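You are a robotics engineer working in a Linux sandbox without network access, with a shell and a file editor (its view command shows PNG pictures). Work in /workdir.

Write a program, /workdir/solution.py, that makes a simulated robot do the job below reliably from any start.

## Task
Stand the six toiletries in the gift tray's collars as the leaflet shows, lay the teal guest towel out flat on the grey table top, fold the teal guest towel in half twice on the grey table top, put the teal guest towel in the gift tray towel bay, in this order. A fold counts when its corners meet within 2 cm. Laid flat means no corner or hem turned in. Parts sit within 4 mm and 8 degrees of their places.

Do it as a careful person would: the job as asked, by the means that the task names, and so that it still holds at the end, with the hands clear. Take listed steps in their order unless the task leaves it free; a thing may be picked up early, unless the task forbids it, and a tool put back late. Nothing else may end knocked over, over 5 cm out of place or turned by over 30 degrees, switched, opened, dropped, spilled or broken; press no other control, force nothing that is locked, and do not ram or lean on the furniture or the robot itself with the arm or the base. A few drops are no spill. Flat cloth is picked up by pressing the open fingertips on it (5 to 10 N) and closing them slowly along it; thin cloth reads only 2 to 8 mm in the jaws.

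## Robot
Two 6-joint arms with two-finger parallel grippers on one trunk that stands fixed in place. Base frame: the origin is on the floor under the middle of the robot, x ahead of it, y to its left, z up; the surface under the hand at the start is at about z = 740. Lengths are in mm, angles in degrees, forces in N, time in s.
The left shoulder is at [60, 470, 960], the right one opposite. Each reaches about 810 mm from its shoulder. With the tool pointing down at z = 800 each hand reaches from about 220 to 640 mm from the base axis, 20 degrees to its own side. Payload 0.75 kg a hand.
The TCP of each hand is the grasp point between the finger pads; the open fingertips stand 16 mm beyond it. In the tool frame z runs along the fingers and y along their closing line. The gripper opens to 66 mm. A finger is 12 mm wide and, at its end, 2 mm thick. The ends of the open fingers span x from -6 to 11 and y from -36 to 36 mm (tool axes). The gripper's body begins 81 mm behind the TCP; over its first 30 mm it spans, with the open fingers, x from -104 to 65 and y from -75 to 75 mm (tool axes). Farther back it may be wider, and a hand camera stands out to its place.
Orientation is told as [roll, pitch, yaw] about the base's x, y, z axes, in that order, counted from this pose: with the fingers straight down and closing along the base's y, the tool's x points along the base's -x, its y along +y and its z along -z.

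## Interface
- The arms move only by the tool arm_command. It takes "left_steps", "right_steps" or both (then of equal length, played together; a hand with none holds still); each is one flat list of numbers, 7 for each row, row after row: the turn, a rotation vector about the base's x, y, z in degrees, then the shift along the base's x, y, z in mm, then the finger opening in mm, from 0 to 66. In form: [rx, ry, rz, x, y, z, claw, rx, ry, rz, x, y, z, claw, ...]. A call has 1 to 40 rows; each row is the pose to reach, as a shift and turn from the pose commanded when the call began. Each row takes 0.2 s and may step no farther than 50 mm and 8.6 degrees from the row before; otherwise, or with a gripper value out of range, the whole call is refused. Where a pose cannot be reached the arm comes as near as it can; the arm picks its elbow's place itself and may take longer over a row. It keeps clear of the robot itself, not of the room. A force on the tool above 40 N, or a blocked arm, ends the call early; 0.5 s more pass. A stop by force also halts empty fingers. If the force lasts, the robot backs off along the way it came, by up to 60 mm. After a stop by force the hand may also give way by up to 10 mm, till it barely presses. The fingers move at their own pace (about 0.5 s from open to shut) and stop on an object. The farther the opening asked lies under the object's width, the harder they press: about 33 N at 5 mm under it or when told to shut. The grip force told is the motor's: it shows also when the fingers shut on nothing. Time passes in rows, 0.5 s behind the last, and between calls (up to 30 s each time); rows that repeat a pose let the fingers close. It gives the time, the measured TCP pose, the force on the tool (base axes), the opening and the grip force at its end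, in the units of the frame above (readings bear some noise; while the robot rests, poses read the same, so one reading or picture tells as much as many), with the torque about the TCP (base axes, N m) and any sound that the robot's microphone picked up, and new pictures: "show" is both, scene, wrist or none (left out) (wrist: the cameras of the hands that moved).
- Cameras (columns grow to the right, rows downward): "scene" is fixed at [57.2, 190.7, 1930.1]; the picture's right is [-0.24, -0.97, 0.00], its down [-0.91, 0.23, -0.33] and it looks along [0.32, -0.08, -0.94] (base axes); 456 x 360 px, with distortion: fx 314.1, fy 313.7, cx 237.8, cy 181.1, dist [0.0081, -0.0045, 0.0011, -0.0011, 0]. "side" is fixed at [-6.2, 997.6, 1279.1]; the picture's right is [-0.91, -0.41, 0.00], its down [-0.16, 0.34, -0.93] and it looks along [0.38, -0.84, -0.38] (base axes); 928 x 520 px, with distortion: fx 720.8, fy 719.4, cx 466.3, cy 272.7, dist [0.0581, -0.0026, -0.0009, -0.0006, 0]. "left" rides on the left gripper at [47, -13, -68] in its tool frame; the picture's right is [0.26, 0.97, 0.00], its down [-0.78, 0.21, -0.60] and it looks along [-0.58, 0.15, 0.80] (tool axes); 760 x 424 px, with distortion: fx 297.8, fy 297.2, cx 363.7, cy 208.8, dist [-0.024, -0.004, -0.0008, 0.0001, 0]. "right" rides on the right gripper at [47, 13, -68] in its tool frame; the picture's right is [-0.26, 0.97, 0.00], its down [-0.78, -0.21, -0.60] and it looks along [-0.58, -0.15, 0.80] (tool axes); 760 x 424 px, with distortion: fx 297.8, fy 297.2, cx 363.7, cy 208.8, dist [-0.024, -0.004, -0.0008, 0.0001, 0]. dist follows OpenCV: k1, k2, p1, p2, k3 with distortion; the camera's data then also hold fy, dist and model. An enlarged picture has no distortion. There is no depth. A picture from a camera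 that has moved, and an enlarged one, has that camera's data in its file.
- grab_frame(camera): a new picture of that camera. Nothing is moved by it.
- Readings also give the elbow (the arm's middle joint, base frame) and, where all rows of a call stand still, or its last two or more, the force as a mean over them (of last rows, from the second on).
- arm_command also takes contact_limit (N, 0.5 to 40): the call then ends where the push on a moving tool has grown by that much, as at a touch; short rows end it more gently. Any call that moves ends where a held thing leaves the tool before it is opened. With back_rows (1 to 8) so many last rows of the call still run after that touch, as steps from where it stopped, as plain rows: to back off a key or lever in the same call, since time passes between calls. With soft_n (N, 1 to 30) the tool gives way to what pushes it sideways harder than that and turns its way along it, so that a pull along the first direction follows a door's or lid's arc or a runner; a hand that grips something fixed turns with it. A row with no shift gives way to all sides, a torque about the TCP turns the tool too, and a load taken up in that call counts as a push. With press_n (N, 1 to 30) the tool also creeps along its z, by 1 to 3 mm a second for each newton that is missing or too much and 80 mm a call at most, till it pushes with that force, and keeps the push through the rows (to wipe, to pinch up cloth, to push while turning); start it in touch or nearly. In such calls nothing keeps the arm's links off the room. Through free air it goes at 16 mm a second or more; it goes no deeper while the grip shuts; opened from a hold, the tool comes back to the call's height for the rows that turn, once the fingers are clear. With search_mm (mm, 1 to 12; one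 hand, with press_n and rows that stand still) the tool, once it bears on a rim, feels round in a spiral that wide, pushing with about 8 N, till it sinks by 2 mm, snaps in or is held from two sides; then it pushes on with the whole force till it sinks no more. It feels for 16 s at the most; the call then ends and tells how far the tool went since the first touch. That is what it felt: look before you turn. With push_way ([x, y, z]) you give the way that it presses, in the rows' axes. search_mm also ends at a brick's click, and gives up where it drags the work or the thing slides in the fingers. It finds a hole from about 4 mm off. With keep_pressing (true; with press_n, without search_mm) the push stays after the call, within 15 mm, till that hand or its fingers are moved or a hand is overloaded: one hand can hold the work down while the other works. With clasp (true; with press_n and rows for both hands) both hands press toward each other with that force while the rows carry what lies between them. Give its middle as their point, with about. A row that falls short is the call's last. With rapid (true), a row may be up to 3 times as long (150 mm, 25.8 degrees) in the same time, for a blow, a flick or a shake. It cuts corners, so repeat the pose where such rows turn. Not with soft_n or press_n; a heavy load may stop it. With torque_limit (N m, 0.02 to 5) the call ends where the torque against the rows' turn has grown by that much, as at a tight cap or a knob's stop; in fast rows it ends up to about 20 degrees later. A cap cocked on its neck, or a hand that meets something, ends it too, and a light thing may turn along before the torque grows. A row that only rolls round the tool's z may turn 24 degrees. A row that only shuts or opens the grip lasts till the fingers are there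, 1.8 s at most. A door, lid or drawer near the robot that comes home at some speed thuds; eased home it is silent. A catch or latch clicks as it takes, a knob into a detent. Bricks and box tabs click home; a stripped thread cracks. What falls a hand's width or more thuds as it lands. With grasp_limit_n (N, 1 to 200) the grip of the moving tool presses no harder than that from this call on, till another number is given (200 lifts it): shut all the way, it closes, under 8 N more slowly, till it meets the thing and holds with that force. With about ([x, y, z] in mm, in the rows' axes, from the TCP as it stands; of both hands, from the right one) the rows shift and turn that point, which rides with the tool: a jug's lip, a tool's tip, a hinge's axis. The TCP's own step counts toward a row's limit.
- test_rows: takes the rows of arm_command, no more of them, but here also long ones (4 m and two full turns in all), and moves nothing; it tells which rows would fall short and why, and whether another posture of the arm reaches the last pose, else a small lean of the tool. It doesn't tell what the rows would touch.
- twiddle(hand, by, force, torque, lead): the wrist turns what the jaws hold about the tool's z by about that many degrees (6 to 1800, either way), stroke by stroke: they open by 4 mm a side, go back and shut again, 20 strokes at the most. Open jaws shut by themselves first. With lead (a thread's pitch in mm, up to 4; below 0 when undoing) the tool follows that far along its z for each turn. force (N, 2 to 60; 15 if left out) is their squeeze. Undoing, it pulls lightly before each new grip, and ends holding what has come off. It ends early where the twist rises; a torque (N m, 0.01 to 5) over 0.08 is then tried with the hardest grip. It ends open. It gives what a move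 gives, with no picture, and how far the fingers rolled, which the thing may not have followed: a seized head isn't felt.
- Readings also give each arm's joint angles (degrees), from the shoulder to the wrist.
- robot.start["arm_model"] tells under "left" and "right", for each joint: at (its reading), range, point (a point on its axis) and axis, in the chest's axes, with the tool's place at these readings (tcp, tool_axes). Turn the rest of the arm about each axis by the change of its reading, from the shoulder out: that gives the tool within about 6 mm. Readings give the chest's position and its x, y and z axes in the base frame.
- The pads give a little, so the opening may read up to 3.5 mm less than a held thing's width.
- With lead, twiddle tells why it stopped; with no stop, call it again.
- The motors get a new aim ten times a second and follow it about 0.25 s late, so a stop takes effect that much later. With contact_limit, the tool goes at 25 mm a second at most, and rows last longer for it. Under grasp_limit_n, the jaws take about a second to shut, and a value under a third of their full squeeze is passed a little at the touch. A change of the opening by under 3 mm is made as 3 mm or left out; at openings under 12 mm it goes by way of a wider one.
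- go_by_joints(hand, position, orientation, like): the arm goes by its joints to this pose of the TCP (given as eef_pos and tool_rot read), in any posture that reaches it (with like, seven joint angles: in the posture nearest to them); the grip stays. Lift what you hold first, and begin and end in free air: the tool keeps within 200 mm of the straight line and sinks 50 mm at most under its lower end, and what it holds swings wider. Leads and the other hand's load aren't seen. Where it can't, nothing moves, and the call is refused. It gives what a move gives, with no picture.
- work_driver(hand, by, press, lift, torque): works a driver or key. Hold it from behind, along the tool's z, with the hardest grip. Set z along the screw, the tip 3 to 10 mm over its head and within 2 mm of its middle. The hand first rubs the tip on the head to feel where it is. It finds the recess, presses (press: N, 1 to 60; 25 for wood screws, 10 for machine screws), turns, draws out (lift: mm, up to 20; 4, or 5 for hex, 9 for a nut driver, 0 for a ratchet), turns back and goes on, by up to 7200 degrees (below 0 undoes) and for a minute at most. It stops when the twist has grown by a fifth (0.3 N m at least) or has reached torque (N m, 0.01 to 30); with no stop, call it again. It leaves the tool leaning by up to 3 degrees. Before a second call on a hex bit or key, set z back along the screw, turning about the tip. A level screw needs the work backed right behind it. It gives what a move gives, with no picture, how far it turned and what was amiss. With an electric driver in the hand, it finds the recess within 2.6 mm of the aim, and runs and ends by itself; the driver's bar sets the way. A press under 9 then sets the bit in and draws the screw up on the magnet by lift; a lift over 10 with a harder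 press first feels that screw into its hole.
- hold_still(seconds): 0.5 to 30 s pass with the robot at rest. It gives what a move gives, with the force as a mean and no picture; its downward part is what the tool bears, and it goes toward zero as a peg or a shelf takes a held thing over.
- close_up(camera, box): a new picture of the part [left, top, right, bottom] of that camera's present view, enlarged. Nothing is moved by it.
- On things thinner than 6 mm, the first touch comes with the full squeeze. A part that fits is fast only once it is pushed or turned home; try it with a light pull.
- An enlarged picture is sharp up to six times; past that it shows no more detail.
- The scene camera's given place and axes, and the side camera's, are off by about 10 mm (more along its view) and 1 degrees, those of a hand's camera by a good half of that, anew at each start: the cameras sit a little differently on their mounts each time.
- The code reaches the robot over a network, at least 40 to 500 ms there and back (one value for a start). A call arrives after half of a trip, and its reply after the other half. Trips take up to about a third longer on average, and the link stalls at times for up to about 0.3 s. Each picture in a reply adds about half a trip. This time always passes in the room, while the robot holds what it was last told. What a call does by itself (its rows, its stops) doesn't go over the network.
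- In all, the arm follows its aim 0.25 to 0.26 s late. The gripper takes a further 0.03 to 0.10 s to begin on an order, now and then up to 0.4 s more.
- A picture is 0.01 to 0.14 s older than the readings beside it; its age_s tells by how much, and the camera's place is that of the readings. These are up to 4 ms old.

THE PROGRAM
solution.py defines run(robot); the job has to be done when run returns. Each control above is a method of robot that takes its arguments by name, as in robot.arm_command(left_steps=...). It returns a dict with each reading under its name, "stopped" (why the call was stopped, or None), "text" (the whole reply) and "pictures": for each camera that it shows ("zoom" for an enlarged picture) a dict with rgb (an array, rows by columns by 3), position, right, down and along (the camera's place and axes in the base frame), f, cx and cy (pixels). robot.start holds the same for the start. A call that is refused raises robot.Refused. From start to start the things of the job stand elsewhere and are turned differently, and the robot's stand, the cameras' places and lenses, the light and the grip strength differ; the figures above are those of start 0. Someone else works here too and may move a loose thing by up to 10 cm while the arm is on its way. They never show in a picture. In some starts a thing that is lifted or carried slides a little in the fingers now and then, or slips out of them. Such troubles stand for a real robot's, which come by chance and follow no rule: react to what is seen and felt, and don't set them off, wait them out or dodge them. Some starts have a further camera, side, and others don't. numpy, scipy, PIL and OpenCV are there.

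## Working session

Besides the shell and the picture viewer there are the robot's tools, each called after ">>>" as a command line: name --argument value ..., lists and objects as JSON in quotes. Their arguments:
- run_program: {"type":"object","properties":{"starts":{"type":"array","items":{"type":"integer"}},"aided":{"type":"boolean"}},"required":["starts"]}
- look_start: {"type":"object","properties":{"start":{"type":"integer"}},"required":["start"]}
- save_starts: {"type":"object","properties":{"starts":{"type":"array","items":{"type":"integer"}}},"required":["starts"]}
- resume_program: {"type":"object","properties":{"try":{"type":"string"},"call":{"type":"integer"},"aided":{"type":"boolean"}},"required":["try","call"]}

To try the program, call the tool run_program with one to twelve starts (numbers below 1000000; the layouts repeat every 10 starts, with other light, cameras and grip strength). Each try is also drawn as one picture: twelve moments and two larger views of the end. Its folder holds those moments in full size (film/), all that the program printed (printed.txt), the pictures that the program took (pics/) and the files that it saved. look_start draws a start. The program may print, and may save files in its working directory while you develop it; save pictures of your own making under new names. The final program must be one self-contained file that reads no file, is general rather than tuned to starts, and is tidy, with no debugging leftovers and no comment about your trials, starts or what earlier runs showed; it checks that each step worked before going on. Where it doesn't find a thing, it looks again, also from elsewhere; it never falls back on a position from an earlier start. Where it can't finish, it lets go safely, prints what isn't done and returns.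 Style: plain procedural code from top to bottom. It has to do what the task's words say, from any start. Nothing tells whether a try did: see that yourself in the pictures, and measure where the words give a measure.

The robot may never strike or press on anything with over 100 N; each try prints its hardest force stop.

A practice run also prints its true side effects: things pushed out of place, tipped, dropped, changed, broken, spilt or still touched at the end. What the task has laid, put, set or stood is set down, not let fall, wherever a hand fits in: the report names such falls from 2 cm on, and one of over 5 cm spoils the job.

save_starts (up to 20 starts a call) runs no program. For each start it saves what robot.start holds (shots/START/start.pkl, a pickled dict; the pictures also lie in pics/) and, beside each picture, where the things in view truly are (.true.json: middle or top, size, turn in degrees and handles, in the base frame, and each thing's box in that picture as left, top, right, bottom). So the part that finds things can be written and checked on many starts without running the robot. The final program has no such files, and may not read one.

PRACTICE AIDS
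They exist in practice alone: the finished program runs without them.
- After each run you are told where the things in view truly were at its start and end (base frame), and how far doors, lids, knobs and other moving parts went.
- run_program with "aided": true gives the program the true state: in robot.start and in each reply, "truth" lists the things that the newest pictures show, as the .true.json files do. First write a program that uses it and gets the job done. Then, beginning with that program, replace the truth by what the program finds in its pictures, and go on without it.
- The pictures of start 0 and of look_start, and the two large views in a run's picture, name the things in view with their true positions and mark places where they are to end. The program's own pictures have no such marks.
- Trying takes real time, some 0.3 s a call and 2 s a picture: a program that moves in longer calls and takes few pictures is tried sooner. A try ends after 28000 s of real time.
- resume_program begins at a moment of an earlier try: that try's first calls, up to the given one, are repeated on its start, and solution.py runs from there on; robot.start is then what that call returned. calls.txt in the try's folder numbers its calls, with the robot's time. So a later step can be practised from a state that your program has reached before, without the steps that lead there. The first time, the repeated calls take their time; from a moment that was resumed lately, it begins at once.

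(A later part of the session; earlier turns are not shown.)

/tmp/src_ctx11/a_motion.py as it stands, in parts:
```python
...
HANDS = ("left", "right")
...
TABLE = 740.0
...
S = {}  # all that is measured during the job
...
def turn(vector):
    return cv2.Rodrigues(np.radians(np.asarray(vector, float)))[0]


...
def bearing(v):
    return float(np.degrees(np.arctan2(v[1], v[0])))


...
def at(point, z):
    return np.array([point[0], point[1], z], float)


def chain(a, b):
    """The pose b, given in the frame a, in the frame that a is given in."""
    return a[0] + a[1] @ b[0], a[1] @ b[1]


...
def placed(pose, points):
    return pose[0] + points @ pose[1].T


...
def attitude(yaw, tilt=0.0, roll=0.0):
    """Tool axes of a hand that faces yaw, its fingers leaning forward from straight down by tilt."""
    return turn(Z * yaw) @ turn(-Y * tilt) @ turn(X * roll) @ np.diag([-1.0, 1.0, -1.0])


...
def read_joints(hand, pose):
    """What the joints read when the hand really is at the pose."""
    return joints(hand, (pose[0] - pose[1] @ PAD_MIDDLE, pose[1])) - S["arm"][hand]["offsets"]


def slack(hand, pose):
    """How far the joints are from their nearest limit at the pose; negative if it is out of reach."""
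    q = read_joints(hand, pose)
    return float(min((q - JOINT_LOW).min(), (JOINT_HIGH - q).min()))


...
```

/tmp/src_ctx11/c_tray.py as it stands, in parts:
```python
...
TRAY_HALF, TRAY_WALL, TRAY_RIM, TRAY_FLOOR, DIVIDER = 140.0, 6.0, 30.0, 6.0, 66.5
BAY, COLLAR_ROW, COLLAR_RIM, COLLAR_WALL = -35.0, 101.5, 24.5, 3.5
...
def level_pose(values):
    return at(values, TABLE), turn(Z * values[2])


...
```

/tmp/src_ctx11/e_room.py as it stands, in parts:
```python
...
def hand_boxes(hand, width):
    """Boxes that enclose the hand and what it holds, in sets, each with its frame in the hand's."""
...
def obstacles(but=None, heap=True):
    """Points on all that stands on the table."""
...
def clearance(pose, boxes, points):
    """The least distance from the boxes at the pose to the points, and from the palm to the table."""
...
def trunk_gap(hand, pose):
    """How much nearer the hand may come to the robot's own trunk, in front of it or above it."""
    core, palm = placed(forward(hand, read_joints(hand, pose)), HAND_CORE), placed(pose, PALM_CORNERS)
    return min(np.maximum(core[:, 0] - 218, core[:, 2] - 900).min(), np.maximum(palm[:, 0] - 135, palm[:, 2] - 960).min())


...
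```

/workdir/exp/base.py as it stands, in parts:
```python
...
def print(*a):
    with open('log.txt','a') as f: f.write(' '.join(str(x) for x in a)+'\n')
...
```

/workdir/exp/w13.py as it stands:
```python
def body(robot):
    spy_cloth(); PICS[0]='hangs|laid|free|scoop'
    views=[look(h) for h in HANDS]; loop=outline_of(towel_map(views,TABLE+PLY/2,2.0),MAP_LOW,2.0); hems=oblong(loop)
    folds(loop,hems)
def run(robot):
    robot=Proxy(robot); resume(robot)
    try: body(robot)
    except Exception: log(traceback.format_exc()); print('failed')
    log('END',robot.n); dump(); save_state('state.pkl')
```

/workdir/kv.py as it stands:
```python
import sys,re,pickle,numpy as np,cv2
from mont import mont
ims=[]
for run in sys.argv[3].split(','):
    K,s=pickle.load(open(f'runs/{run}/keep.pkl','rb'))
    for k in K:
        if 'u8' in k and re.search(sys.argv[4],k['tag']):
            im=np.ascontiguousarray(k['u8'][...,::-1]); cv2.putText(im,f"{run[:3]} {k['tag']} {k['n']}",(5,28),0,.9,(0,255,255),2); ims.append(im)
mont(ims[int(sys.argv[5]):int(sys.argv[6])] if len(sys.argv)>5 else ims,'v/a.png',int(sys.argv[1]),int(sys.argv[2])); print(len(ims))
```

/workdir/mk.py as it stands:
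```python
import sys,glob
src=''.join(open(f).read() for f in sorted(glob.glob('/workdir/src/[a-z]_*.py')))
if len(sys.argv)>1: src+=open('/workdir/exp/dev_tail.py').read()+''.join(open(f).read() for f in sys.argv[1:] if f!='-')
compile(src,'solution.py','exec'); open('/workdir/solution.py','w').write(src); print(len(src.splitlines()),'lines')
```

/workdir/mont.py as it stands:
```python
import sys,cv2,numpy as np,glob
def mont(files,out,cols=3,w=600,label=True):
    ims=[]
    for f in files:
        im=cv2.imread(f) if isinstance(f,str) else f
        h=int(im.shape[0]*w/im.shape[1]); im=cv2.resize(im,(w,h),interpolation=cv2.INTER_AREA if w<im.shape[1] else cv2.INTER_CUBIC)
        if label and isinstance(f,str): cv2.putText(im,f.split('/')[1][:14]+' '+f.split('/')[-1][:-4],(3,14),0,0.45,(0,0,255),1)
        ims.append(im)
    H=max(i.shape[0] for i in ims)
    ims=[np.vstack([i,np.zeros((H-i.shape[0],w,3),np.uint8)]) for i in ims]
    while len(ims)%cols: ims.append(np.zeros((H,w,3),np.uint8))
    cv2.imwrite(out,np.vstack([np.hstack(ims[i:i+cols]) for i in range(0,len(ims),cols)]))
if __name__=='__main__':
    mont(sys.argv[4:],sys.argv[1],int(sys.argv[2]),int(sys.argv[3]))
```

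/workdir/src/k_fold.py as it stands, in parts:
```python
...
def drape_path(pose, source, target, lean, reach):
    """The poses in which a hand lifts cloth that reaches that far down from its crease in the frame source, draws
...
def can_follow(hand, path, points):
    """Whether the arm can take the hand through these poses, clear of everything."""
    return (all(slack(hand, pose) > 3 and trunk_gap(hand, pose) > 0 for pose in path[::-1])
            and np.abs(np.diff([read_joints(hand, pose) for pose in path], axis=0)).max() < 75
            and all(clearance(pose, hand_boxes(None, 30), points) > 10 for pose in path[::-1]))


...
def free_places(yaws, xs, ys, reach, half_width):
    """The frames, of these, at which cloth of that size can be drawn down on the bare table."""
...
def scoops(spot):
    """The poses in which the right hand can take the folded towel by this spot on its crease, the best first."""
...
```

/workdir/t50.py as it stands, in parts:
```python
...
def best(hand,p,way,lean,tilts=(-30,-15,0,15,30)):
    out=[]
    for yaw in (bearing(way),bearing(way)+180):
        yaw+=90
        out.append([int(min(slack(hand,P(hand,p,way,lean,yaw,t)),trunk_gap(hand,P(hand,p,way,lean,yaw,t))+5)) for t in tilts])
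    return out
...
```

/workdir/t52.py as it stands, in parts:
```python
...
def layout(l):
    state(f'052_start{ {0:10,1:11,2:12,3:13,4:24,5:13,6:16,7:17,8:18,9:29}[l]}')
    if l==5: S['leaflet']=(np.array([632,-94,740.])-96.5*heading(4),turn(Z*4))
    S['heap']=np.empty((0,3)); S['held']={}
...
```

```bash
cd /workdir && cat > t54.py <<'E'
exec(open('t52.py').read().split("if __name__")[0])
for l in (0,1,3,6,8,9):
    layout(l); pts=obstacles(heap=False)
    print(l,S['tray'][0],bearing(S['tray'][1][:,0]))
    for yaw in (0,180):
      pose=placed(S["tray"], np.array([BAY - 40, 40, 250])),attitude(bearing(S['tray'][1][:,0])+yaw)
      for way in (-1,1):
        target=chain(S["tray"], (np.array([BAY , way * 80, TRAY_FLOOR]), turn(Z * 90 * way)))
        for lean in (68,60,44):
            path=drape_path(pose,(pose[0],turn(Z*bearing(target[1][:,0]))),target,lean,150)
            print('  ',yaw,way,lean,'slack',[round(slack('right',p)) for p in path[4:]],'trunk',[round(trunk_gap('right',p)) for p in path[4:]],'clear',[round(clearance(p,hand_boxes(None,30),pts)) for p in path[4:]], 'jump',np.abs(np.diff([read_joints('right', p) for p in path], axis=0)).max().round())
E
python3 t54.py; cat src/c_tray.py | head -40
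```

```text
0 [ 354.19 -412.61  740.89] -0.8322869406951261
   0 -1 68 slack [39, 38, 42, 33, 28, 31] trunk [109, 107, 105, 103, 103, 102] clear [90, 75, 35, 29, 5, 31] jump 21.0
   0 -1 60 slack [39, 38, 41, 35, 31, 34] trunk [109, 108, 105, 103, 103, 103] clear [100, 91, 40, 23, 2, 18] jump 19.0
   0 -1 44 slack [42, 41, 39, 42, 39, 42] trunk [109, 109, 106, 104, 103, 103] clear [100, 100, 63, 27, 4, 13] jump 20.0
   0 1 68 slack [32, 34, 33, 25, 20, 22] trunk [104, 103, 103, 103, 104, 104] clear [77, 60, 14, 28, 4, 30] jump 15.0
   0 1 60 slack [37, 39, 40, 28, 23, 25] trunk [104, 104, 103, 103, 104, 104] clear [92, 77, 25, 22, 2, 18] jump 15.0
   0 1 44 slack [45, 47, 51, 36, 31, 33] trunk [105, 105, 104, 104, 104, 105] clear [100, 100, 42, 26, 4, 12] jump 16.0
   180 -1 68 slack [38, 37, 41, 33, 28, 31] trunk [38, 38, 37, 35, 35, 35] clear [100, 93, 61, 29, 5, 31] jump 339.0
   180 -1 60 slack [38, 38, 40, 35, 31, 34] trunk [38, 38, 37, 35, 35, 35] clear [100, 100, 69, 23, 3, 18] jump 342.0
   180 -1 44 slack [20, 23, 38, 42, 39, 42] trunk [40, 40, 37, 36, 35, 35] clear [100, 100, 86, 27, 4, 13] jump 346.0
   180 1 68 slack [32, 34, 33, 26, 21, 22] trunk [42, 41, 41, 42, 42, 43] clear [98, 86, 59, 28, 4, 30] jump 15.0
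   180 1 60 slack [37, 39, 40, 28, 23, 25] trunk [42, 41, 41, 42, 42, 42] clear [100, 97, 63, 22, 2, 18] jump 15.0
   180 1 44 slack [31, 33, 46, 36, 32, 33] trunk [42, 41, 40, 41, 41, 41] clear [100, 100, 72, 26, 4, 12] jump 16.0
1 [ 409.49 -261.57  740.39] 0.31741106135502384
   0 -1 68 slack [47, 47, 42, 33, 29, 33] trunk [161, 160, 160, 160, 160, 160] clear [90, 74, 34, 29, 5, 30] jump 27.0
   0 -1 60 slack [42, 41, 46, 35, 31, 35] trunk [161, 161, 160, 160, 159, 160] clear [100, 90, 39, 22, 2, 18] jump 24.0
   0 -1 44 slack [35, 33, 33, 34, 34, 37] trunk [161, 161, 160, 160, 160, 160] clear [100, 100, 62, 26, 4, 12] jump 21.0
   0 1 68 slack [15, 17, 13, 2, -6, -10] trunk [160, 160, 159, 158, 157, 158] clear [78, 61, 15, 29, 4, 30] jump 24.0
   0 1 60 slack [20, 22, 20, 6, -1, -3] trunk [160, 160, 159, 157, 157, 157] clear [92, 77, 26, 22, 2, 18] jump 22.0
   0 1 44 slack [30, 33, 32, 16, 10, 9] trunk [160, 160, 159, 157, 157, 157] clear [100, 100, 43, 26, 4, 12] jump 17.0
   180 -1 68 slack [36, 40, 43, 33, 29, 33] trunk [96, 96, 96, 96, 96, 96] clear [100, 92, 60, 29, 5, 30] jump 333.0
   180 -1 60 slack [26, 30, 45, 35, 31, 35] trunk [97, 96, 96, 96, 96, 96] clear [100, 100, 68, 22, 2, 18] jump 336.0
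   180 -1 44 slack [2, 5, 27, 34, 34, 37] trunk [97, 96, 96, 95, 95, 96] clear [100, 100, 86, 26, 4, 12] jump 341.0
   180 1 68 slack [15, 17, 13, 3, -5, -9] trunk [95, 95, 94, 93, 93, 93] clear [98, 87, 60, 29, 5, 30] jump 24.0
   180 1 60 slack [20, 22, 20, 7, -1, -2] trunk [95, 95, 94, 93, 93, 93] clear [100, 97, 63, 22, 2, 18] jump 22.0
   180 1 44 slack [30, 33, 33, 16, 11, 10] trunk [95, 95, 94, 93, 93, 93] clear [100, 100, 72, 26, 4, 12] jump 17.0
3 [ 362.77 -315.25  740.82] -0.8684873425455513
   0 -1 68 slack [39, 39, 38, 35, 31, 35] trunk [113, 112, 111, 110, 110, 110] clear [90, 74, 34, 29, 5, 31] jump 28.0
   0 -1 60 slack [41, 40, 38, 38, 33, 37] trunk [114, 113, 112, 110, 110, 110] clear [100, 91, 39, 23, 2, 18] jump 24.0
   0 -1 44 slack [36, 34, 35, 35, 35, 38] trunk [114, 114, 112, 111, 110, 111] clear [100, 100, 63, 27, 4, 13] jump 23.0
   0 1 68 slack [21, 23, 21, 15, 9, 8] trunk [111, 111, 110, 110, 110, 110] clear [77, 60, 15, 28, 4, 30] jump 18.0
   0 1 60 slack [26, 28, 28, 18, 12, 13] trunk [111, 111, 110, 110, 110, 110] clear [92, 77, 25, 22, 2, 18] jump 17.0
   0 1 44 slack [35, 38, 41, 26, 21, 22] trunk [111, 111, 110, 110, 110, 110] clear [100, 100, 43, 26, 4, 12] jump 16.0
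   180 -1 68 slack [39, 38, 37, 35, 31, 35] trunk [46, 46, 45, 44, 43, 43] clear [100, 93, 61, 29, 5, 31] jump 332.0
   180 -1 60 slack [31, 35, 37, 38, 34, 38] trunk [47, 46, 45, 44, 43, 43] clear [100, 100, 69, 23, 2, 18] jump 335.0
   180 -1 44 slack [7, 11, 34, 34, 35, 38] trunk [48, 48, 45, 44, 43, 43] clear [100, 100, 86, 27, 4, 13] jump 340.0
   180 1 68 slack [21, 23, 21, 15, 10, 9] trunk [50, 50, 50, 50, 51, 51] clear [98, 86, 60, 29, 4, 30] jump 18.0
   180 1 60 slack [26, 28, 28, 18, 13, 13] trunk [50, 50, 49, 50, 50, 51] clear [100, 97, 63, 22, 2, 18] jump 17.0
   180 1 44 slack [35, 38, 41, 27, 22, 22] trunk [50, 50, 49, 49, 50, 50] clear [100, 100, 72, 26, 4, 12] jump 16.0
6 [ 468.37 -312.98  741.31] -0.3970541564618367
   0 -1 68 slack [46, 44, 37, 27, 24, 27] trunk [209, 209, 208, 208, 208, 209] clear [89, 74, 34, 29, 5, 30] jump 22.0
   0 -1 60 slack [49, 47, 40, 29, 26, 29] trunk [210, 209, 209, 208, 208, 209] clear [100, 90, 39, 22, 2, 18] jump 20.0
   0 -1 44 slack [45, 43, 42, 35, 32, 35] trunk [212, 211, 210, 209, 209, 210] clear [100, 100, 62, 26, 4, 12] jump 17.0
   0 1 68 slack [18, 20, 15, 3, -5, -7] trunk [217, 217, 216, 213, 212, 212] clear [78, 61, 15, 29, 5, 30] jump 22.0
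   0 1 60 slack [23, 25, 22, 6, 0, -2] trunk [217, 217, 215, 214, 213, 213] clear [93, 78, 26, 22, 2, 18] jump 20.0
   0 1 44 slack [32, 34, 31, 15, 10, 10] trunk [217, 217, 215, 213, 213, 213] clear [100, 100, 43, 26, 4, 12] jump 15.0
   180 -1 68 slack [31, 34, 37, 28, 24, 27] trunk [154, 154, 153, 152, 152, 152] clear [100, 92, 60, 29, 5, 30] jump 339.0
   180 -1 60 slack [23, 26, 39, 30, 26, 29] trunk [154, 154, 153, 152, 151, 152] clear [100, 100, 68, 22, 2, 18] jump 341.0
   180 -1 44 slack [3, 6, 24, 36, 33, 36] trunk [154, 154, 153, 152, 152, 152] clear [100, 100, 86, 26, 4, 12] jump 346.0
   180 1 68 slack [18, 20, 16, 3, -4, -6] trunk [155, 155, 155, 155, 155, 155] clear [98, 87, 60, 29, 5, 30] jump 22.0
   180 1 60 slack [23, 25, 22, 7, 0, -1] trunk [155, 155, 155, 155, 155, 155] clear [100, 97, 63, 22, 2, 18] jump 20.0
   180 1 44 slack [29, 31, 31, 16, 11, 10] trunk [155, 155, 155, 154, 154, 155] clear [100, 100, 72, 26, 4, 12] jump 15.0
8 [ 369.89 -464.39  741.12] 0.4426600827872734
   0 -1 68 slack [36, 37, 36, 29, 24, 26] trunk [117, 117, 118, 119, 119, 119] clear [89, 74, 34, 29, 5, 30] jump 18.0
   0 -1 60 slack [40, 42, 42, 31, 27, 29] trunk [116, 116, 117, 118, 118, 119] clear [100, 90, 39, 22, 2, 18] jump 15.0
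   0 -1 44 slack [47, 46, 47, 39, 34, 37] trunk [115, 115, 116, 118, 118, 118] clear [100, 100, 62, 26, 4, 12] jump 16.0
   0 1 68 slack [35, 37, 35, 28, 24, 26] trunk [117, 117, 116, 115, 114, 114] clear [78, 61, 15, 29, 5, 30] jump 17.0
   0 1 60 slack [40, 42, 41, 31, 26, 28] trunk [117, 117, 116, 115, 114, 114] clear [92, 77, 26, 22, 2, 18] jump 15.0
   0 1 44 slack [47, 46, 47, 39, 34, 36] trunk [117, 117, 116, 114, 114, 114] clear [100, 100, 43, 26, 4, 12] jump 16.0
   180 -1 68 slack [36, 37, 36, 29, 24, 27] trunk [57, 57, 57, 57, 57, 57] clear [100, 92, 60, 29, 5, 30] jump 343.0
   180 -1 60 slack [40, 42, 42, 31, 27, 29] trunk [57, 57, 56, 56, 56, 57] clear [100, 100, 68, 22, 2, 18] jump 345.0
   180 -1 44 slack [26, 29, 45, 39, 35, 37] trunk [57, 57, 56, 56, 56, 56] clear [100, 100, 85, 26, 4, 12] jump 349.0
   180 1 68 slack [35, 37, 35, 28, 24, 26] trunk [55, 55, 54, 53, 53, 53] clear [98, 87, 60, 29, 5, 30] jump 16.0
   180 1 60 slack [37, 40, 42, 31, 26, 29] trunk [55, 55, 54, 53, 53, 53] clear [100, 97, 63, 22, 2, 18] jump 15.0
   180 1 44 slack [23, 26, 42, 39, 34, 37] trunk [56, 56, 54, 53, 53, 53] clear [100, 100, 72, 26, 4, 12] jump 16.0
9 [ 411.58 -463.08  740.28] 0.211822296597351
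   0 -1 68 slack [37, 38, 36, 25, 21, 23] trunk [160, 160, 161, 161, 161, 161] clear [89, 74, 33, 29, 5, 31] jump 18.0
   0 -1 60 slack [41, 43, 41, 28, 24, 26] trunk [160, 160, 161, 161, 161, 161] clear [100, 90, 39, 22, 2, 18] jump 16.0
   0 -1 44 slack [50, 52, 49, 35, 31, 33] trunk [160, 160, 160, 161, 161, 161] clear [100, 100, 62, 27, 4, 13] jump 15.0
   0 1 68 slack [36, 37, 35, 25, 20, 22] trunk [160, 160, 159, 158, 158, 158] clear [77, 60, 15, 29, 5, 30] jump 17.0
   0 1 60 slack [40, 42, 41, 27, 23, 25] trunk [160, 160, 159, 158, 158, 158] clear [92, 77, 25, 22, 2, 18] jump 15.0
   0 1 44 slack [49, 51, 49, 35, 30, 32] trunk [160, 160, 159, 158, 158, 158] clear [100, 100, 42, 26, 4, 12] jump 14.0
   180 -1 68 slack [37, 38, 36, 26, 21, 23] trunk [97, 97, 97, 97, 97, 97] clear [100, 92, 61, 29, 5, 31] jump 345.0
   180 -1 60 slack [35, 38, 42, 28, 24, 26] trunk [97, 97, 97, 97, 97, 97] clear [100, 100, 69, 23, 2, 18] jump 347.0
   180 -1 44 slack [22, 25, 40, 36, 31, 34] trunk [97, 97, 97, 97, 97, 97] clear [100, 100, 85, 27, 4, 13] jump 351.0
   180 1 68 slack [36, 37, 35, 25, 21, 23] trunk [96, 96, 96, 96, 95, 95] clear [98, 87, 60, 29, 5, 30] jump 17.0
   180 1 60 slack [35, 38, 41, 28, 23, 25] trunk [96, 96, 96, 96, 95, 95] clear [100, 97, 63, 22, 2, 18] jump 15.0
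   180 1 44 slack [23, 25, 40, 35, 31, 33] trunk [96, 96, 96, 96, 96, 95] clear [100, 100, 72, 26, 4, 12] jump 14.0


# ---------------------------------------------------------------- the tray

WOOD = 35
TRAY_HALF, TRAY_WALL, TRAY_RIM, TRAY_FLOOR, DIVIDER = 140.0, 6.0, 30.0, 6.0, 66.5
BAY, COLLAR_ROW, COLLAR_RIM, COLLAR_WALL = -35.0, 101.5, 24.5, 3.5
COLLARS = {  # the place along the row, and the half sizes inside
    "shower gel": (112, 15.5), "bath foam": (72, 15.5), "soap": (19, 13.5, 27.5),
    "body butter": (-41, 22.5), "lip balm": (-83.5, 10.5), "bath oil": (-115.5, 12.5)}


def tray_points(margin=0.0):
    half = TRAY_HALF + margin
    return placed(S["tray"], block((-half, half), (-half, half), (0, TRAY_RIM)))


def frame_edges(middle, half_x, half_y, z, sign, spacing):
    """The four sides of a level rectangle, facing outward (sign 1) or inward (sign -1)."""
    corners = middle + np.array([[half_x, half_y, z], [-half_x, half_y, z],
                                 [-half_x, -half_y, z], [half_x, -half_y, z]])
    return joined([line_edges(a, b, sign * np.cross(unit(b - a), Z), spacing)
                   for a, b in zip(corners, np.roll(corners, -1, axis=0))])


def collar_edges(name):
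    """Both borders of a collar's bright top."""
    place, *half = COLLARS[name]
    middle, edges = np.array([COLLAR_ROW, place, 0]), []
    for sign, wider in ((-1, 0), (1, COLLAR_WALL)):
        if len(half) == 2:
            edges.append(frame_edges(middle, half[0] + wider, half[1] + wider, COLLAR_RIM, sign, 3))
        else:
            outward = ring(1, 0, int(2 * half[0]))
            edges.append((middle + ring(half[0] + wider, COLLAR_RIM, int(2 * half[0])), np.cross(outward, Z), sign * outward))
    return joined(edges)


def wall_edges():
    """The inner borders of the walls' bright tops."""
```

```bash
cd /workdir && sed -i 's/all(clearance(pose, hand_boxes(None, 30), points) > 10 for pose in path\[::-1\])/all(clearance(pose, hand_boxes(None, 12), points) > 8 for pose in path[::-1])/' src/k_fold.py && time python3 t53.py
```

```text
0 100.0 230.0
    178 (array([335.,  80.]), 0, [68, 44]) [(-90, 0), (90, 7)] 0.6
    60 (array([350.,  60.]), -135, [44]) [(0, 0)] 0.2
    scoop [(12, -51)]
    4 (array([ 318.07, -492.14]), -91, [68]) [(-1, 0)] 0.0
    t 4
1 145.0 236.9045835560836
    122 (array([440., 140.]), 180, [68, 68]) [(-90, 0), (90, 7)] 0.2
    68 (array([350.,  60.]), -135, [44]) [(0, 0)] 0.2
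    scoop [(12, -51)]
    4 (array([ 374.99, -341.77]), -90, [68]) [(0, 0)] 0.0
    t 5
2 100.0 230.0
    280 (array([440., 110.]), 180, [68, 68]) [(-90, 0), (90, 7)] 0.1
    72 (array([390.,  40.]), -135, [44]) [(0, 7)] 0.2
    scoop [(11, 129), (12, -51)]
    4 (array([ 338.2 , -489.82]), -89, [68]) [(1, 0)] 0.0
    t 4
3 100.0 230.0
    283 (array([440., 110.]), 180, [68, 68]) [(-90, 0), (90, 7)] 0.1
    67 (array([390.,  40.]), -135, [44]) [(0, 7)] 0.2
    scoop [(11, 129), (12, -51)]
    4 (array([ 326.6 , -394.73]), -91, [68]) [(-1, 0)] 0.0
    t 5
4 100.0 212.0
    134 (array([350.,  95.]), 0, [60, 36]) [(-90, 0), (90, 7)] 0.6
    54 (array([390.,  20.]), -150, [44]) [(0, 0)] 0.1
    scoop [(10, 120), (11, 114)]
    4 (array([ 332.45, -493.51]), -90, [68]) [(0, 0)] 0.0
    t 4
5 100.0 212.0
    85 (array([350., 125.]), 0, [60, 28]) [(-90, 0), (90, 7)] 0.7
    31 (array([330.,  80.]), -120, [44]) [(0, 0)] 0.1
    scoop [(13, -36)]
    4 (array([ 326.6 , -394.73]), -91, [68]) [(-1, 0)] 0.0
    t 3
6 115.0 292.3521562744756
    223 (array([455., 110.]), 180, [68, 68]) [(-90, 0), (90, 7)] 0.1
    40 (array([370.,  40.]), -135, [44]) [(0, 7)] 0.2
    scoop [(12, -51)]
    4 (array([ 432.88, -392.74]), -90, [68]) [(0, 0)] 0.0
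    t 4
7 100.0 240.5933235969672
    231 (array([440., 110.]), 180, [68, 60]) [(-90, 0), (90, 7)] 0.3
    67 (array([390.,  40.]), -135, [44]) [(0, 7)] 0.2
    scoop [(11, 129), (12, -51)]
    4 (array([ 379.88, -440.5 ]), -90, [68]) [(0, 0)] 0.0
    t 5
8 100.0 230.0
    210 (array([410.,  95.]), -170, [36, 68]) [(-90, 0), (90, 7)] 0.8
    62 (array([330.,  80.]), -120, [44]) [(0, 0)] 0.2
    scoop [(13, -36)]
    4 (array([ 335.57, -544.66]), -90, [68]) [(0, 0)] 0.0
    t 4
9 100.0 241.80072707945283
    256 (array([440., 110.]), 180, [68, 68]) [(-90, 0), (90, 7)] 0.1
    69 (array([390.,  40.]), -135, [44]) [(0, 7)] 0.2
    scoop [(11, 129), (12, -51)]
    4 (array([ 376.88, -543.22]), -90, [68]) [(0, 0)] 0.0
    t 4
real	1m2.872s
user	1m2.771s
sys	0m0.034s
```

```bash
cd /workdir && cat > t55.py <<'E'
exec(open('t52.py').read().split("if __name__")[0])
other_hand=lambda h: np.empty((0,3))
layout(2); pts=obstacles(heap=False)
# fold 2: which leans are feasible for each hand, by crease place and way
for hand in HANDS:
  for way in range(0,360,30):
    out=[]
    for x,y in [(330,80),(350,40),(390,40),(390,-10),(350,-20),(420,0),(300,0),(300,100),(400,100),(350,200),(400,250)]:
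        target=level_pose((x,y,way)); best=0; why=''
        for flip in (0,180):
          for tilt in (0,15,-15):
            pose=at(target[0],TABLE+200),attitude(way+90+flip,tilt)
            for lean in (68,60,52,44,36):
                path=drape_path(pose,(pose[0],target[1]),target,lean,155)[4:]
                if lean>best and all(slack(hand,p)>3 and trunk_gap(hand,p)>0 and clearance(p,hand_boxes(None,12),pts)>8 for p in path): best=lean
        sc=min([c for c,_ in scoops(dict(point=target[0],inward=-target[1][:,0]))]+[99])
        out.append(f'{best:2d}/{round(sc):2d}')
    print(hand,way,*out)
E
python3 t55.py
```

```text
left 0 44/99 36/99  0/99  0/99  0/19  0/99  0/12  0/99 36/99 68/99 44/99
left 30 68/99 68/99 44/99 44/99 44/99 36/99 68/99 68/99 68/99 68/99 68/99
left 60 68/99 68/99 68/99 68/99 68/99 68/99 68/99 68/99 68/99 68/99 68/99
left 90 68/99 68/99 68/99 68/99 68/99 68/99 68/99 68/99 68/99 68/99 68/99
left 120 44/99 44/99 44/99  0/99  0/12  0/99 44/99 44/99 68/99 68/99 68/99
left 150  0/99  0/99 44/99  0/11  0/11 52/99  0/99  0/99 44/99  0/99 44/99
left 180  0/99  0/11 36/11 36/10  0/10 44/10  0/99  0/99 44/99  0/99 44/99
left 210  0/19  0/17 52/10 44/11  0/17 44/11  0/99  0/19 60/99 44/99 60/99
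left 240 44/13 36/18 36/12  0/12  0/19  0/12  0/99 36/18 44/99 68/99 68/99
left 270 36/10  0/10  0/10  0/10  0/10  0/10  0/11 44/10  0/99 68/99 68/99
left 300  0/99  0/10  0/99  0/10  0/10  0/11  0/10  0/99  0/99 44/99 44/99
left 330  0/99  0/99  0/99  0/12  0/11  0/99  0/10 44/99  0/99 44/99 44/99
right 0  0/99  0/99  0/99  0/99  0/19  0/99  0/12  0/99  0/99  0/99  0/99
right 30  0/99  0/99  0/99  0/99  0/99  0/99  0/99  0/99  0/99  0/99  0/99
right 60  0/99  0/99  0/99  0/99  0/99  0/99  0/99  0/99  0/99  0/99  0/99
right 90  0/99  0/99  0/99  0/99  0/99  0/99  0/99  0/99  0/99  0/99  0/99
right 120  0/99  0/99  0/99  0/99 36/12  0/99  0/99  0/99  0/99  0/99  0/99
right 150  0/99  0/99 44/99 44/11  0/11 44/99  0/99  0/99  0/99  0/99  0/99
right 180  0/99  0/11  0/11 36/10  0/10 44/10  0/99  0/99  0/99  0/99  0/99
right 210  0/19  0/17  0/10  0/11  0/17 60/11  0/99  0/19  0/99  0/99  0/99
right 240  0/13  0/18 68/12  0/12 44/19 68/12 44/99  0/18  0/99  0/99  0/99
right 270 68/10 68/10 68/10 68/10 68/10 68/10 68/11 68/10  0/99  0/99  0/99
right 300 68/99 68/10 68/99 68/10 68/10 68/11 68/10 68/99  0/99  0/99  0/99
right 330 36/99 44/99 36/99 44/12 68/11 36/99 60/10  0/99  0/99  0/99  0/99
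```

```bash
cd /workdir && cat > t56.py <<'E'
exec(open('t52.py').read().split("if __name__")[0])
other_hand=lambda h: np.empty((0,3))
for l in (2,5,1,6,4):
  layout(l); pts=obstacles(heap=False); res=[]
  for point,axes in free_places(np.arange(180, 271, 15), np.arange(310, 451, 20), np.arange(0, 181, 20), 155, 80):
    costs = [min([cost for cost, _ in scoops(dict(point=point + shift, inward=-axes[:, 0]))] + [np.inf]) for shift in (12 * X + 12 * Y, -8 * X)]
    if max(costs)==np.inf: continue
    way=bearing(axes[:,0]); best=(0,)
    for flip in (0,180):
      for tilt in (0,15,-15,30,-30):
        pose=at(point,TABLE+200),attitude(way+90+flip,tilt)
        for lean in (68,60,52):
            if lean<=best[0]: break
            path=drape_path(pose,(pose[0],axes),(point,axes),lean,155)[4:]
            if all(slack('left',p)>3 and trunk_gap('left',p)>0 and clearance(p,hand_boxes(None,12),pts)>8 for p in path): best=(lean,flip,tilt)
    if best[0]: res.append((best,round(way),int(point[0]),int(point[1]),round(max(costs))))
  print(l,len(res),sorted(res,key=lambda r:(-r[0][0],abs(r[0][2]),r[4]))[:8])
E
time python3 t56.py
```

```text
2 3 [((60, 0, 0), -165, 410, 0, 10), ((60, 0, 0), -165, 410, 20, 10), ((52, 0, 0), -150, 390, 40, 10)]
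5 0 []
1 0 []
6 3 [((60, 0, 0), -165, 410, 0, 10), ((60, 0, 0), -165, 410, 20, 11), ((52, 0, 0), -150, 390, 40, 10)]
4 0 []
real	0m31.663s
user	0m31.780s
sys	0m0.040s
```

```bash
cd /workdir && python3 mk.py exp/h2.py exp/w13.py
```

```text
2492 lines
```

>>> resume_program --try "052_start11" --call 404 --aided true

```text
start 11: the program ran to its end; ended at 776 s after 88 calls; force stops 0; side effects: none; picture: runs/060_start11/film.png
truly, at the start (base frame, mm): small shower gel bottle middle [383.0, 390.0, 783.0], turned 75.0 degrees; small bath foam bottle middle [301.0, 250.0, 783.0], turned -65.0 degrees; rose soap carton middle [551.0, 297.0, 775.0], turned 161.0 degrees; body butter jar middle [328.0, 551.0, 760.0], turned -42.0 degrees; lip balm stick middle [395.0, 243.0, 773.0], turned -49.0 degrees; bath oil vial middle [421.0, 338.0, 772.0], turned -77.0 degrees; teal guest towel middle [494.0, 59.0, 763.0], its own corners [[453.0, 135.0, 743.0], [442.0, 30.0, 743.0], [499.0, -85.0, 743.0], [501.0, 133.0, 751.0]], 22% lying open; grey table top top [578.0, 50.0, 740.0], turned 90.0 degrees; gift tray towel bay top [378.0, -260.0, 746.0], turned 90.0 degrees; gift tray middle [413.0, -260.0, 755.0], turned -90.0 degrees; gift set leaflet middle [715.0, -3.0, 873.0], turned -100.0 degrees
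truly, at the end (base frame, mm): small shower gel bottle middle [515.0, -148.0, 789.0], turned 121.0 degrees; small bath foam bottle middle [515.0, -188.0, 789.0], turned 10.0 degrees; rose soap carton middle [516.0, -242.0, 781.0], turned 90.0 degrees; body butter jar middle [515.0, -301.0, 766.0], turned -133.0 degrees; lip balm stick middle [516.0, -344.0, 779.0], turned -47.0 degrees; bath oil vial middle [515.0, -375.0, 778.0], turned -62.0 degrees; teal guest towel middle [362.0, -274.0, 761.0], its own corners [[454.0, -209.0, 749.0], [413.0, -174.0, 760.0], [407.0, -176.0, 755.0], [419.0, -188.0, 750.0]], 27% lying open; grey table top top [578.0, 50.0, 740.0], turned 90.0 degrees; gift tray towel bay top [378.0, -260.0, 746.0], turned 90.0 degrees; gift tray middle [413.0, -260.0, 755.0], turned -90.0 degrees
```

```bash
cd /workdir; grep -E "ST |RES|goals|plan|lopsided|Error|short|sight" runs/060_start11/log.txt; python3 kv.py 4 480 060_start11 '.' | tail -2
```

```text
#409 grab_frame left look<look_<sight_vertex<sight_vertex_<take_crease
   sight left [524. 306. 740.] -> [522.9 304.7 740. ] true [530. 304. 744.]
#411 grab_frame right look<look_<sight_vertex<sight_vertex_<take_crease
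   sight right [502.9 -53.  740. ] -> [507.8 -50.9 740. ] true [508. -51. 743.]
#413 grab_frame left look<look_<sight_vertex<sight_vertex_<take_crease
   sight left [234.8 314.4 740. ] -> [230.3 313.8 740. ] true [237. 315. 745.]
#414 grab_frame right look<look_<sight_vertex<sight_vertex_<take_crease
   sight right [215.5 -33.6 740. ] -> [214.2 -31.6 740. ] true [218. -32. 745.]
   goals [('l', [378.8, 290.0], [376.0, 289.0, 746.0], [376.4, 288.9, 741.0]), ('r', [360.4, -24.7], [362.3, -22.6, 746.0], [364.2, -20.3, 744.5])]
   ST down [('l', [376.0, 289.0, 741.0], 39.8), ('r', [364.0, -20.0, 745.0], 39.6)] [[237, 315, 745], [218, -32, 745], [508, -51, 743], [530, 304, 744]] top 754.0
   ST pinched [('l', [377.0, 289.0, 741.0], 3.4), ('r', [365.0, -20.0, 745.0], 3.9)] [[256, 318, 745], [235, -39, 745], [495, -51, 743], [516, 305, 743]] top 756.0
   ST tent [('l', [372.0, 293.0, 777.0], 3.4), ('r', [361.0, -29.0, 772.0], 3.9)] [[258, 315, 745], [236, -35, 746], [490, -48, 743], [503, 305, 744]] top 792.0
#426 grab_frame left look<look_<lopsided<fold<fold_once
#427 grab_frame right look<look_<lopsided<fold<fold_once
   lopsided [('l', array([-2. ,  0.1,  0. ])), ('r', array([ 2. , -0.1, -0. ]))]
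   plan (array([440., 140., 740.]), 180.0, [68, 69])
   ST hangs [('l', [594.0, 298.0, 906.0], 3.1), ('r', [594.0, -13.0, 913.0], 3.8)] [[593, 317, 774], [598, -38, 778], [611, -35, 784], [604, 321, 782]] top 915.0
   ST laid [('l', [439.0, 300.0, 794.0], 3.1), ('r', [437.0, -20.0, 796.0], 3.8)] [[558, 314, 743], [551, -41, 743], [558, -38, 747], [566, 317, 749]] top 802.0
   ST free [('l', [423.0, 295.0, 852.0], 31.9), ('r', [421.0, -14.0, 852.0], 32.5)] [[557, 314, 743], [551, -41, 743], [558, -37, 747], [565, 317, 749]] top 759.0
RES1 bottom-top [8. 3.] [7. 4.]
#443 grab_frame left look<look_<sight_vertex<sight_vertex_<take_crease
   sight left [484.  -39.7 740. ] -> [485.  -42.3 740. ] true [551. -41. 743.]
#445 grab_frame left look<look_<sight_vertex<sight_vertex_<take_crease
   sight left [489.2 316.9 740. ] -> [485.2 319.4 740. ] true [557. 314. 743.]
   goals [('l', [491.0, 138.6], [489.5, 138.5, 749.0], [490.4, 138.2, 743.1])]
   ST down [('l', [490.0, 138.0, 743.0], 59.8), ('r', [289.0, -492.0, 1047.0], 66.0)] [[557, 313, 743], [551, -41, 743], [558, -37, 747], [565, 317, 749]] top 760.0
   ST pinched [('l', [493.0, 135.0, 745.0], 8.5), ('r', [289.0, -492.0, 1047.0], 66.0)] [[562, 284, 743], [556, -20, 743], [564, -16, 746], [570, 287, 748]] top 787.0
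   ST tent [('l', [492.0, 135.0, 782.0], 8.5), ('r', [289.0, -492.0, 1047.0], 66.0)] [[564, 273, 743], [558, -8, 743], [566, -4, 746], [572, 276, 748]] top 816.0
#457 grab_frame left look<look_<lopsided<fold<fold_again
   lopsided [('l', array([ 0.1,  6. , -0. ]))]
   plan (array([330.,  80., 740.]), -120.00000000000001, [43])
   ST hangs [('l', [417.0, 223.0, 937.0], 7.9), ('r', [288.0, -491.0, 1046.0], 66.0)] [[469, 200, 782], [464, 196, 778], [461, 184, 778], [497, 197, 800]] top 958.0
   ST laid [('l', [328.0, 84.0, 760.0], 7.9), ('r', [288.0, -492.0, 1046.0], 66.0)] [[460, 189, 754], [458, 185, 748], [462, 174, 745], [473, 174, 755]] top 781.0
   ST free [('l', [322.0, 61.0, 848.0], 31.6), ('r', [288.0, -492.0, 1046.0], 66.0)] [[460, 189, 754], [458, 185, 749], [462, 174, 745], [472, 173, 755]] top 779.0
RES2 20.0 [[-6, -7], [-2, -7], [6, 2], [2, 11]]
#472 grab_frame right look<look_<sight_vertex<sight_vertex_<touch_cloth
   sight right [316.4  62.4 740. ] -> [319.3  56.4 740. ] true [462. 174. 745.]
#476 grab_frame right look<look_<sight_vertex<sight_vertex_<touch_cloth
   sight right [319.3  56.4 740. ] -> [324.4  53.5 740. ] true [462. 174. 745.]
   ST scoop down [('l', [291.0, 488.0, 1037.0], 65.7), ('r', [324.0, 68.0, 753.0], 62.4)] [[460, 189, 754], [458, 185, 748], [462, 174, 745], [472, 173, 755]] top 779.0
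   ST scooped [('l', [291.0, 488.0, 1036.0], 65.7), ('r', [339.0, 103.0, 751.0], 8.8)] [[468, 203, 754], [466, 199, 748], [470, 189, 745], [480, 186, 755]] top 778.0
   ST over bay [('l', [291.0, 488.0, 1036.0], 65.7), ('r', [338.0, -221.0, 1009.0], 7.8)] [[376, -209, 837], [376, -215, 835], [383, -226, 838], [413, -200, 864]] top 1028.0
   plan (array([ 375.2, -340.2,  746.2]), -89.83680713598403, [70])
   ST hangs [('l', [291.0, 488.0, 1036.0], 65.7), ('r', [371.0, -175.0, 931.0], 7.2)] [[393, -145, 763], [392, -151, 757], [395, -166, 755], [436, -166, 795]] top 943.0
   ST laid [('l', [291.0, 488.0, 1036.0], 65.7), ('r', [374.0, -338.0, 799.0], 7.2)] [[412, -173, 760], [407, -175, 755], [419, -187, 750], [453, -208, 749]] top 808.0
   ST free [('l', [290.0, 489.0, 1036.0], 65.7), ('r', [375.0, -359.0, 850.0], 32.1)] [[413, -174, 760], [407, -176, 755], [419, -188, 750], [454, -209, 749]] top 800.0
RES3 True 57.4 [[-13, -10], [-11, -16], [1, -4], [22, 31]] [-48.  -13.7  20.7]
11
```

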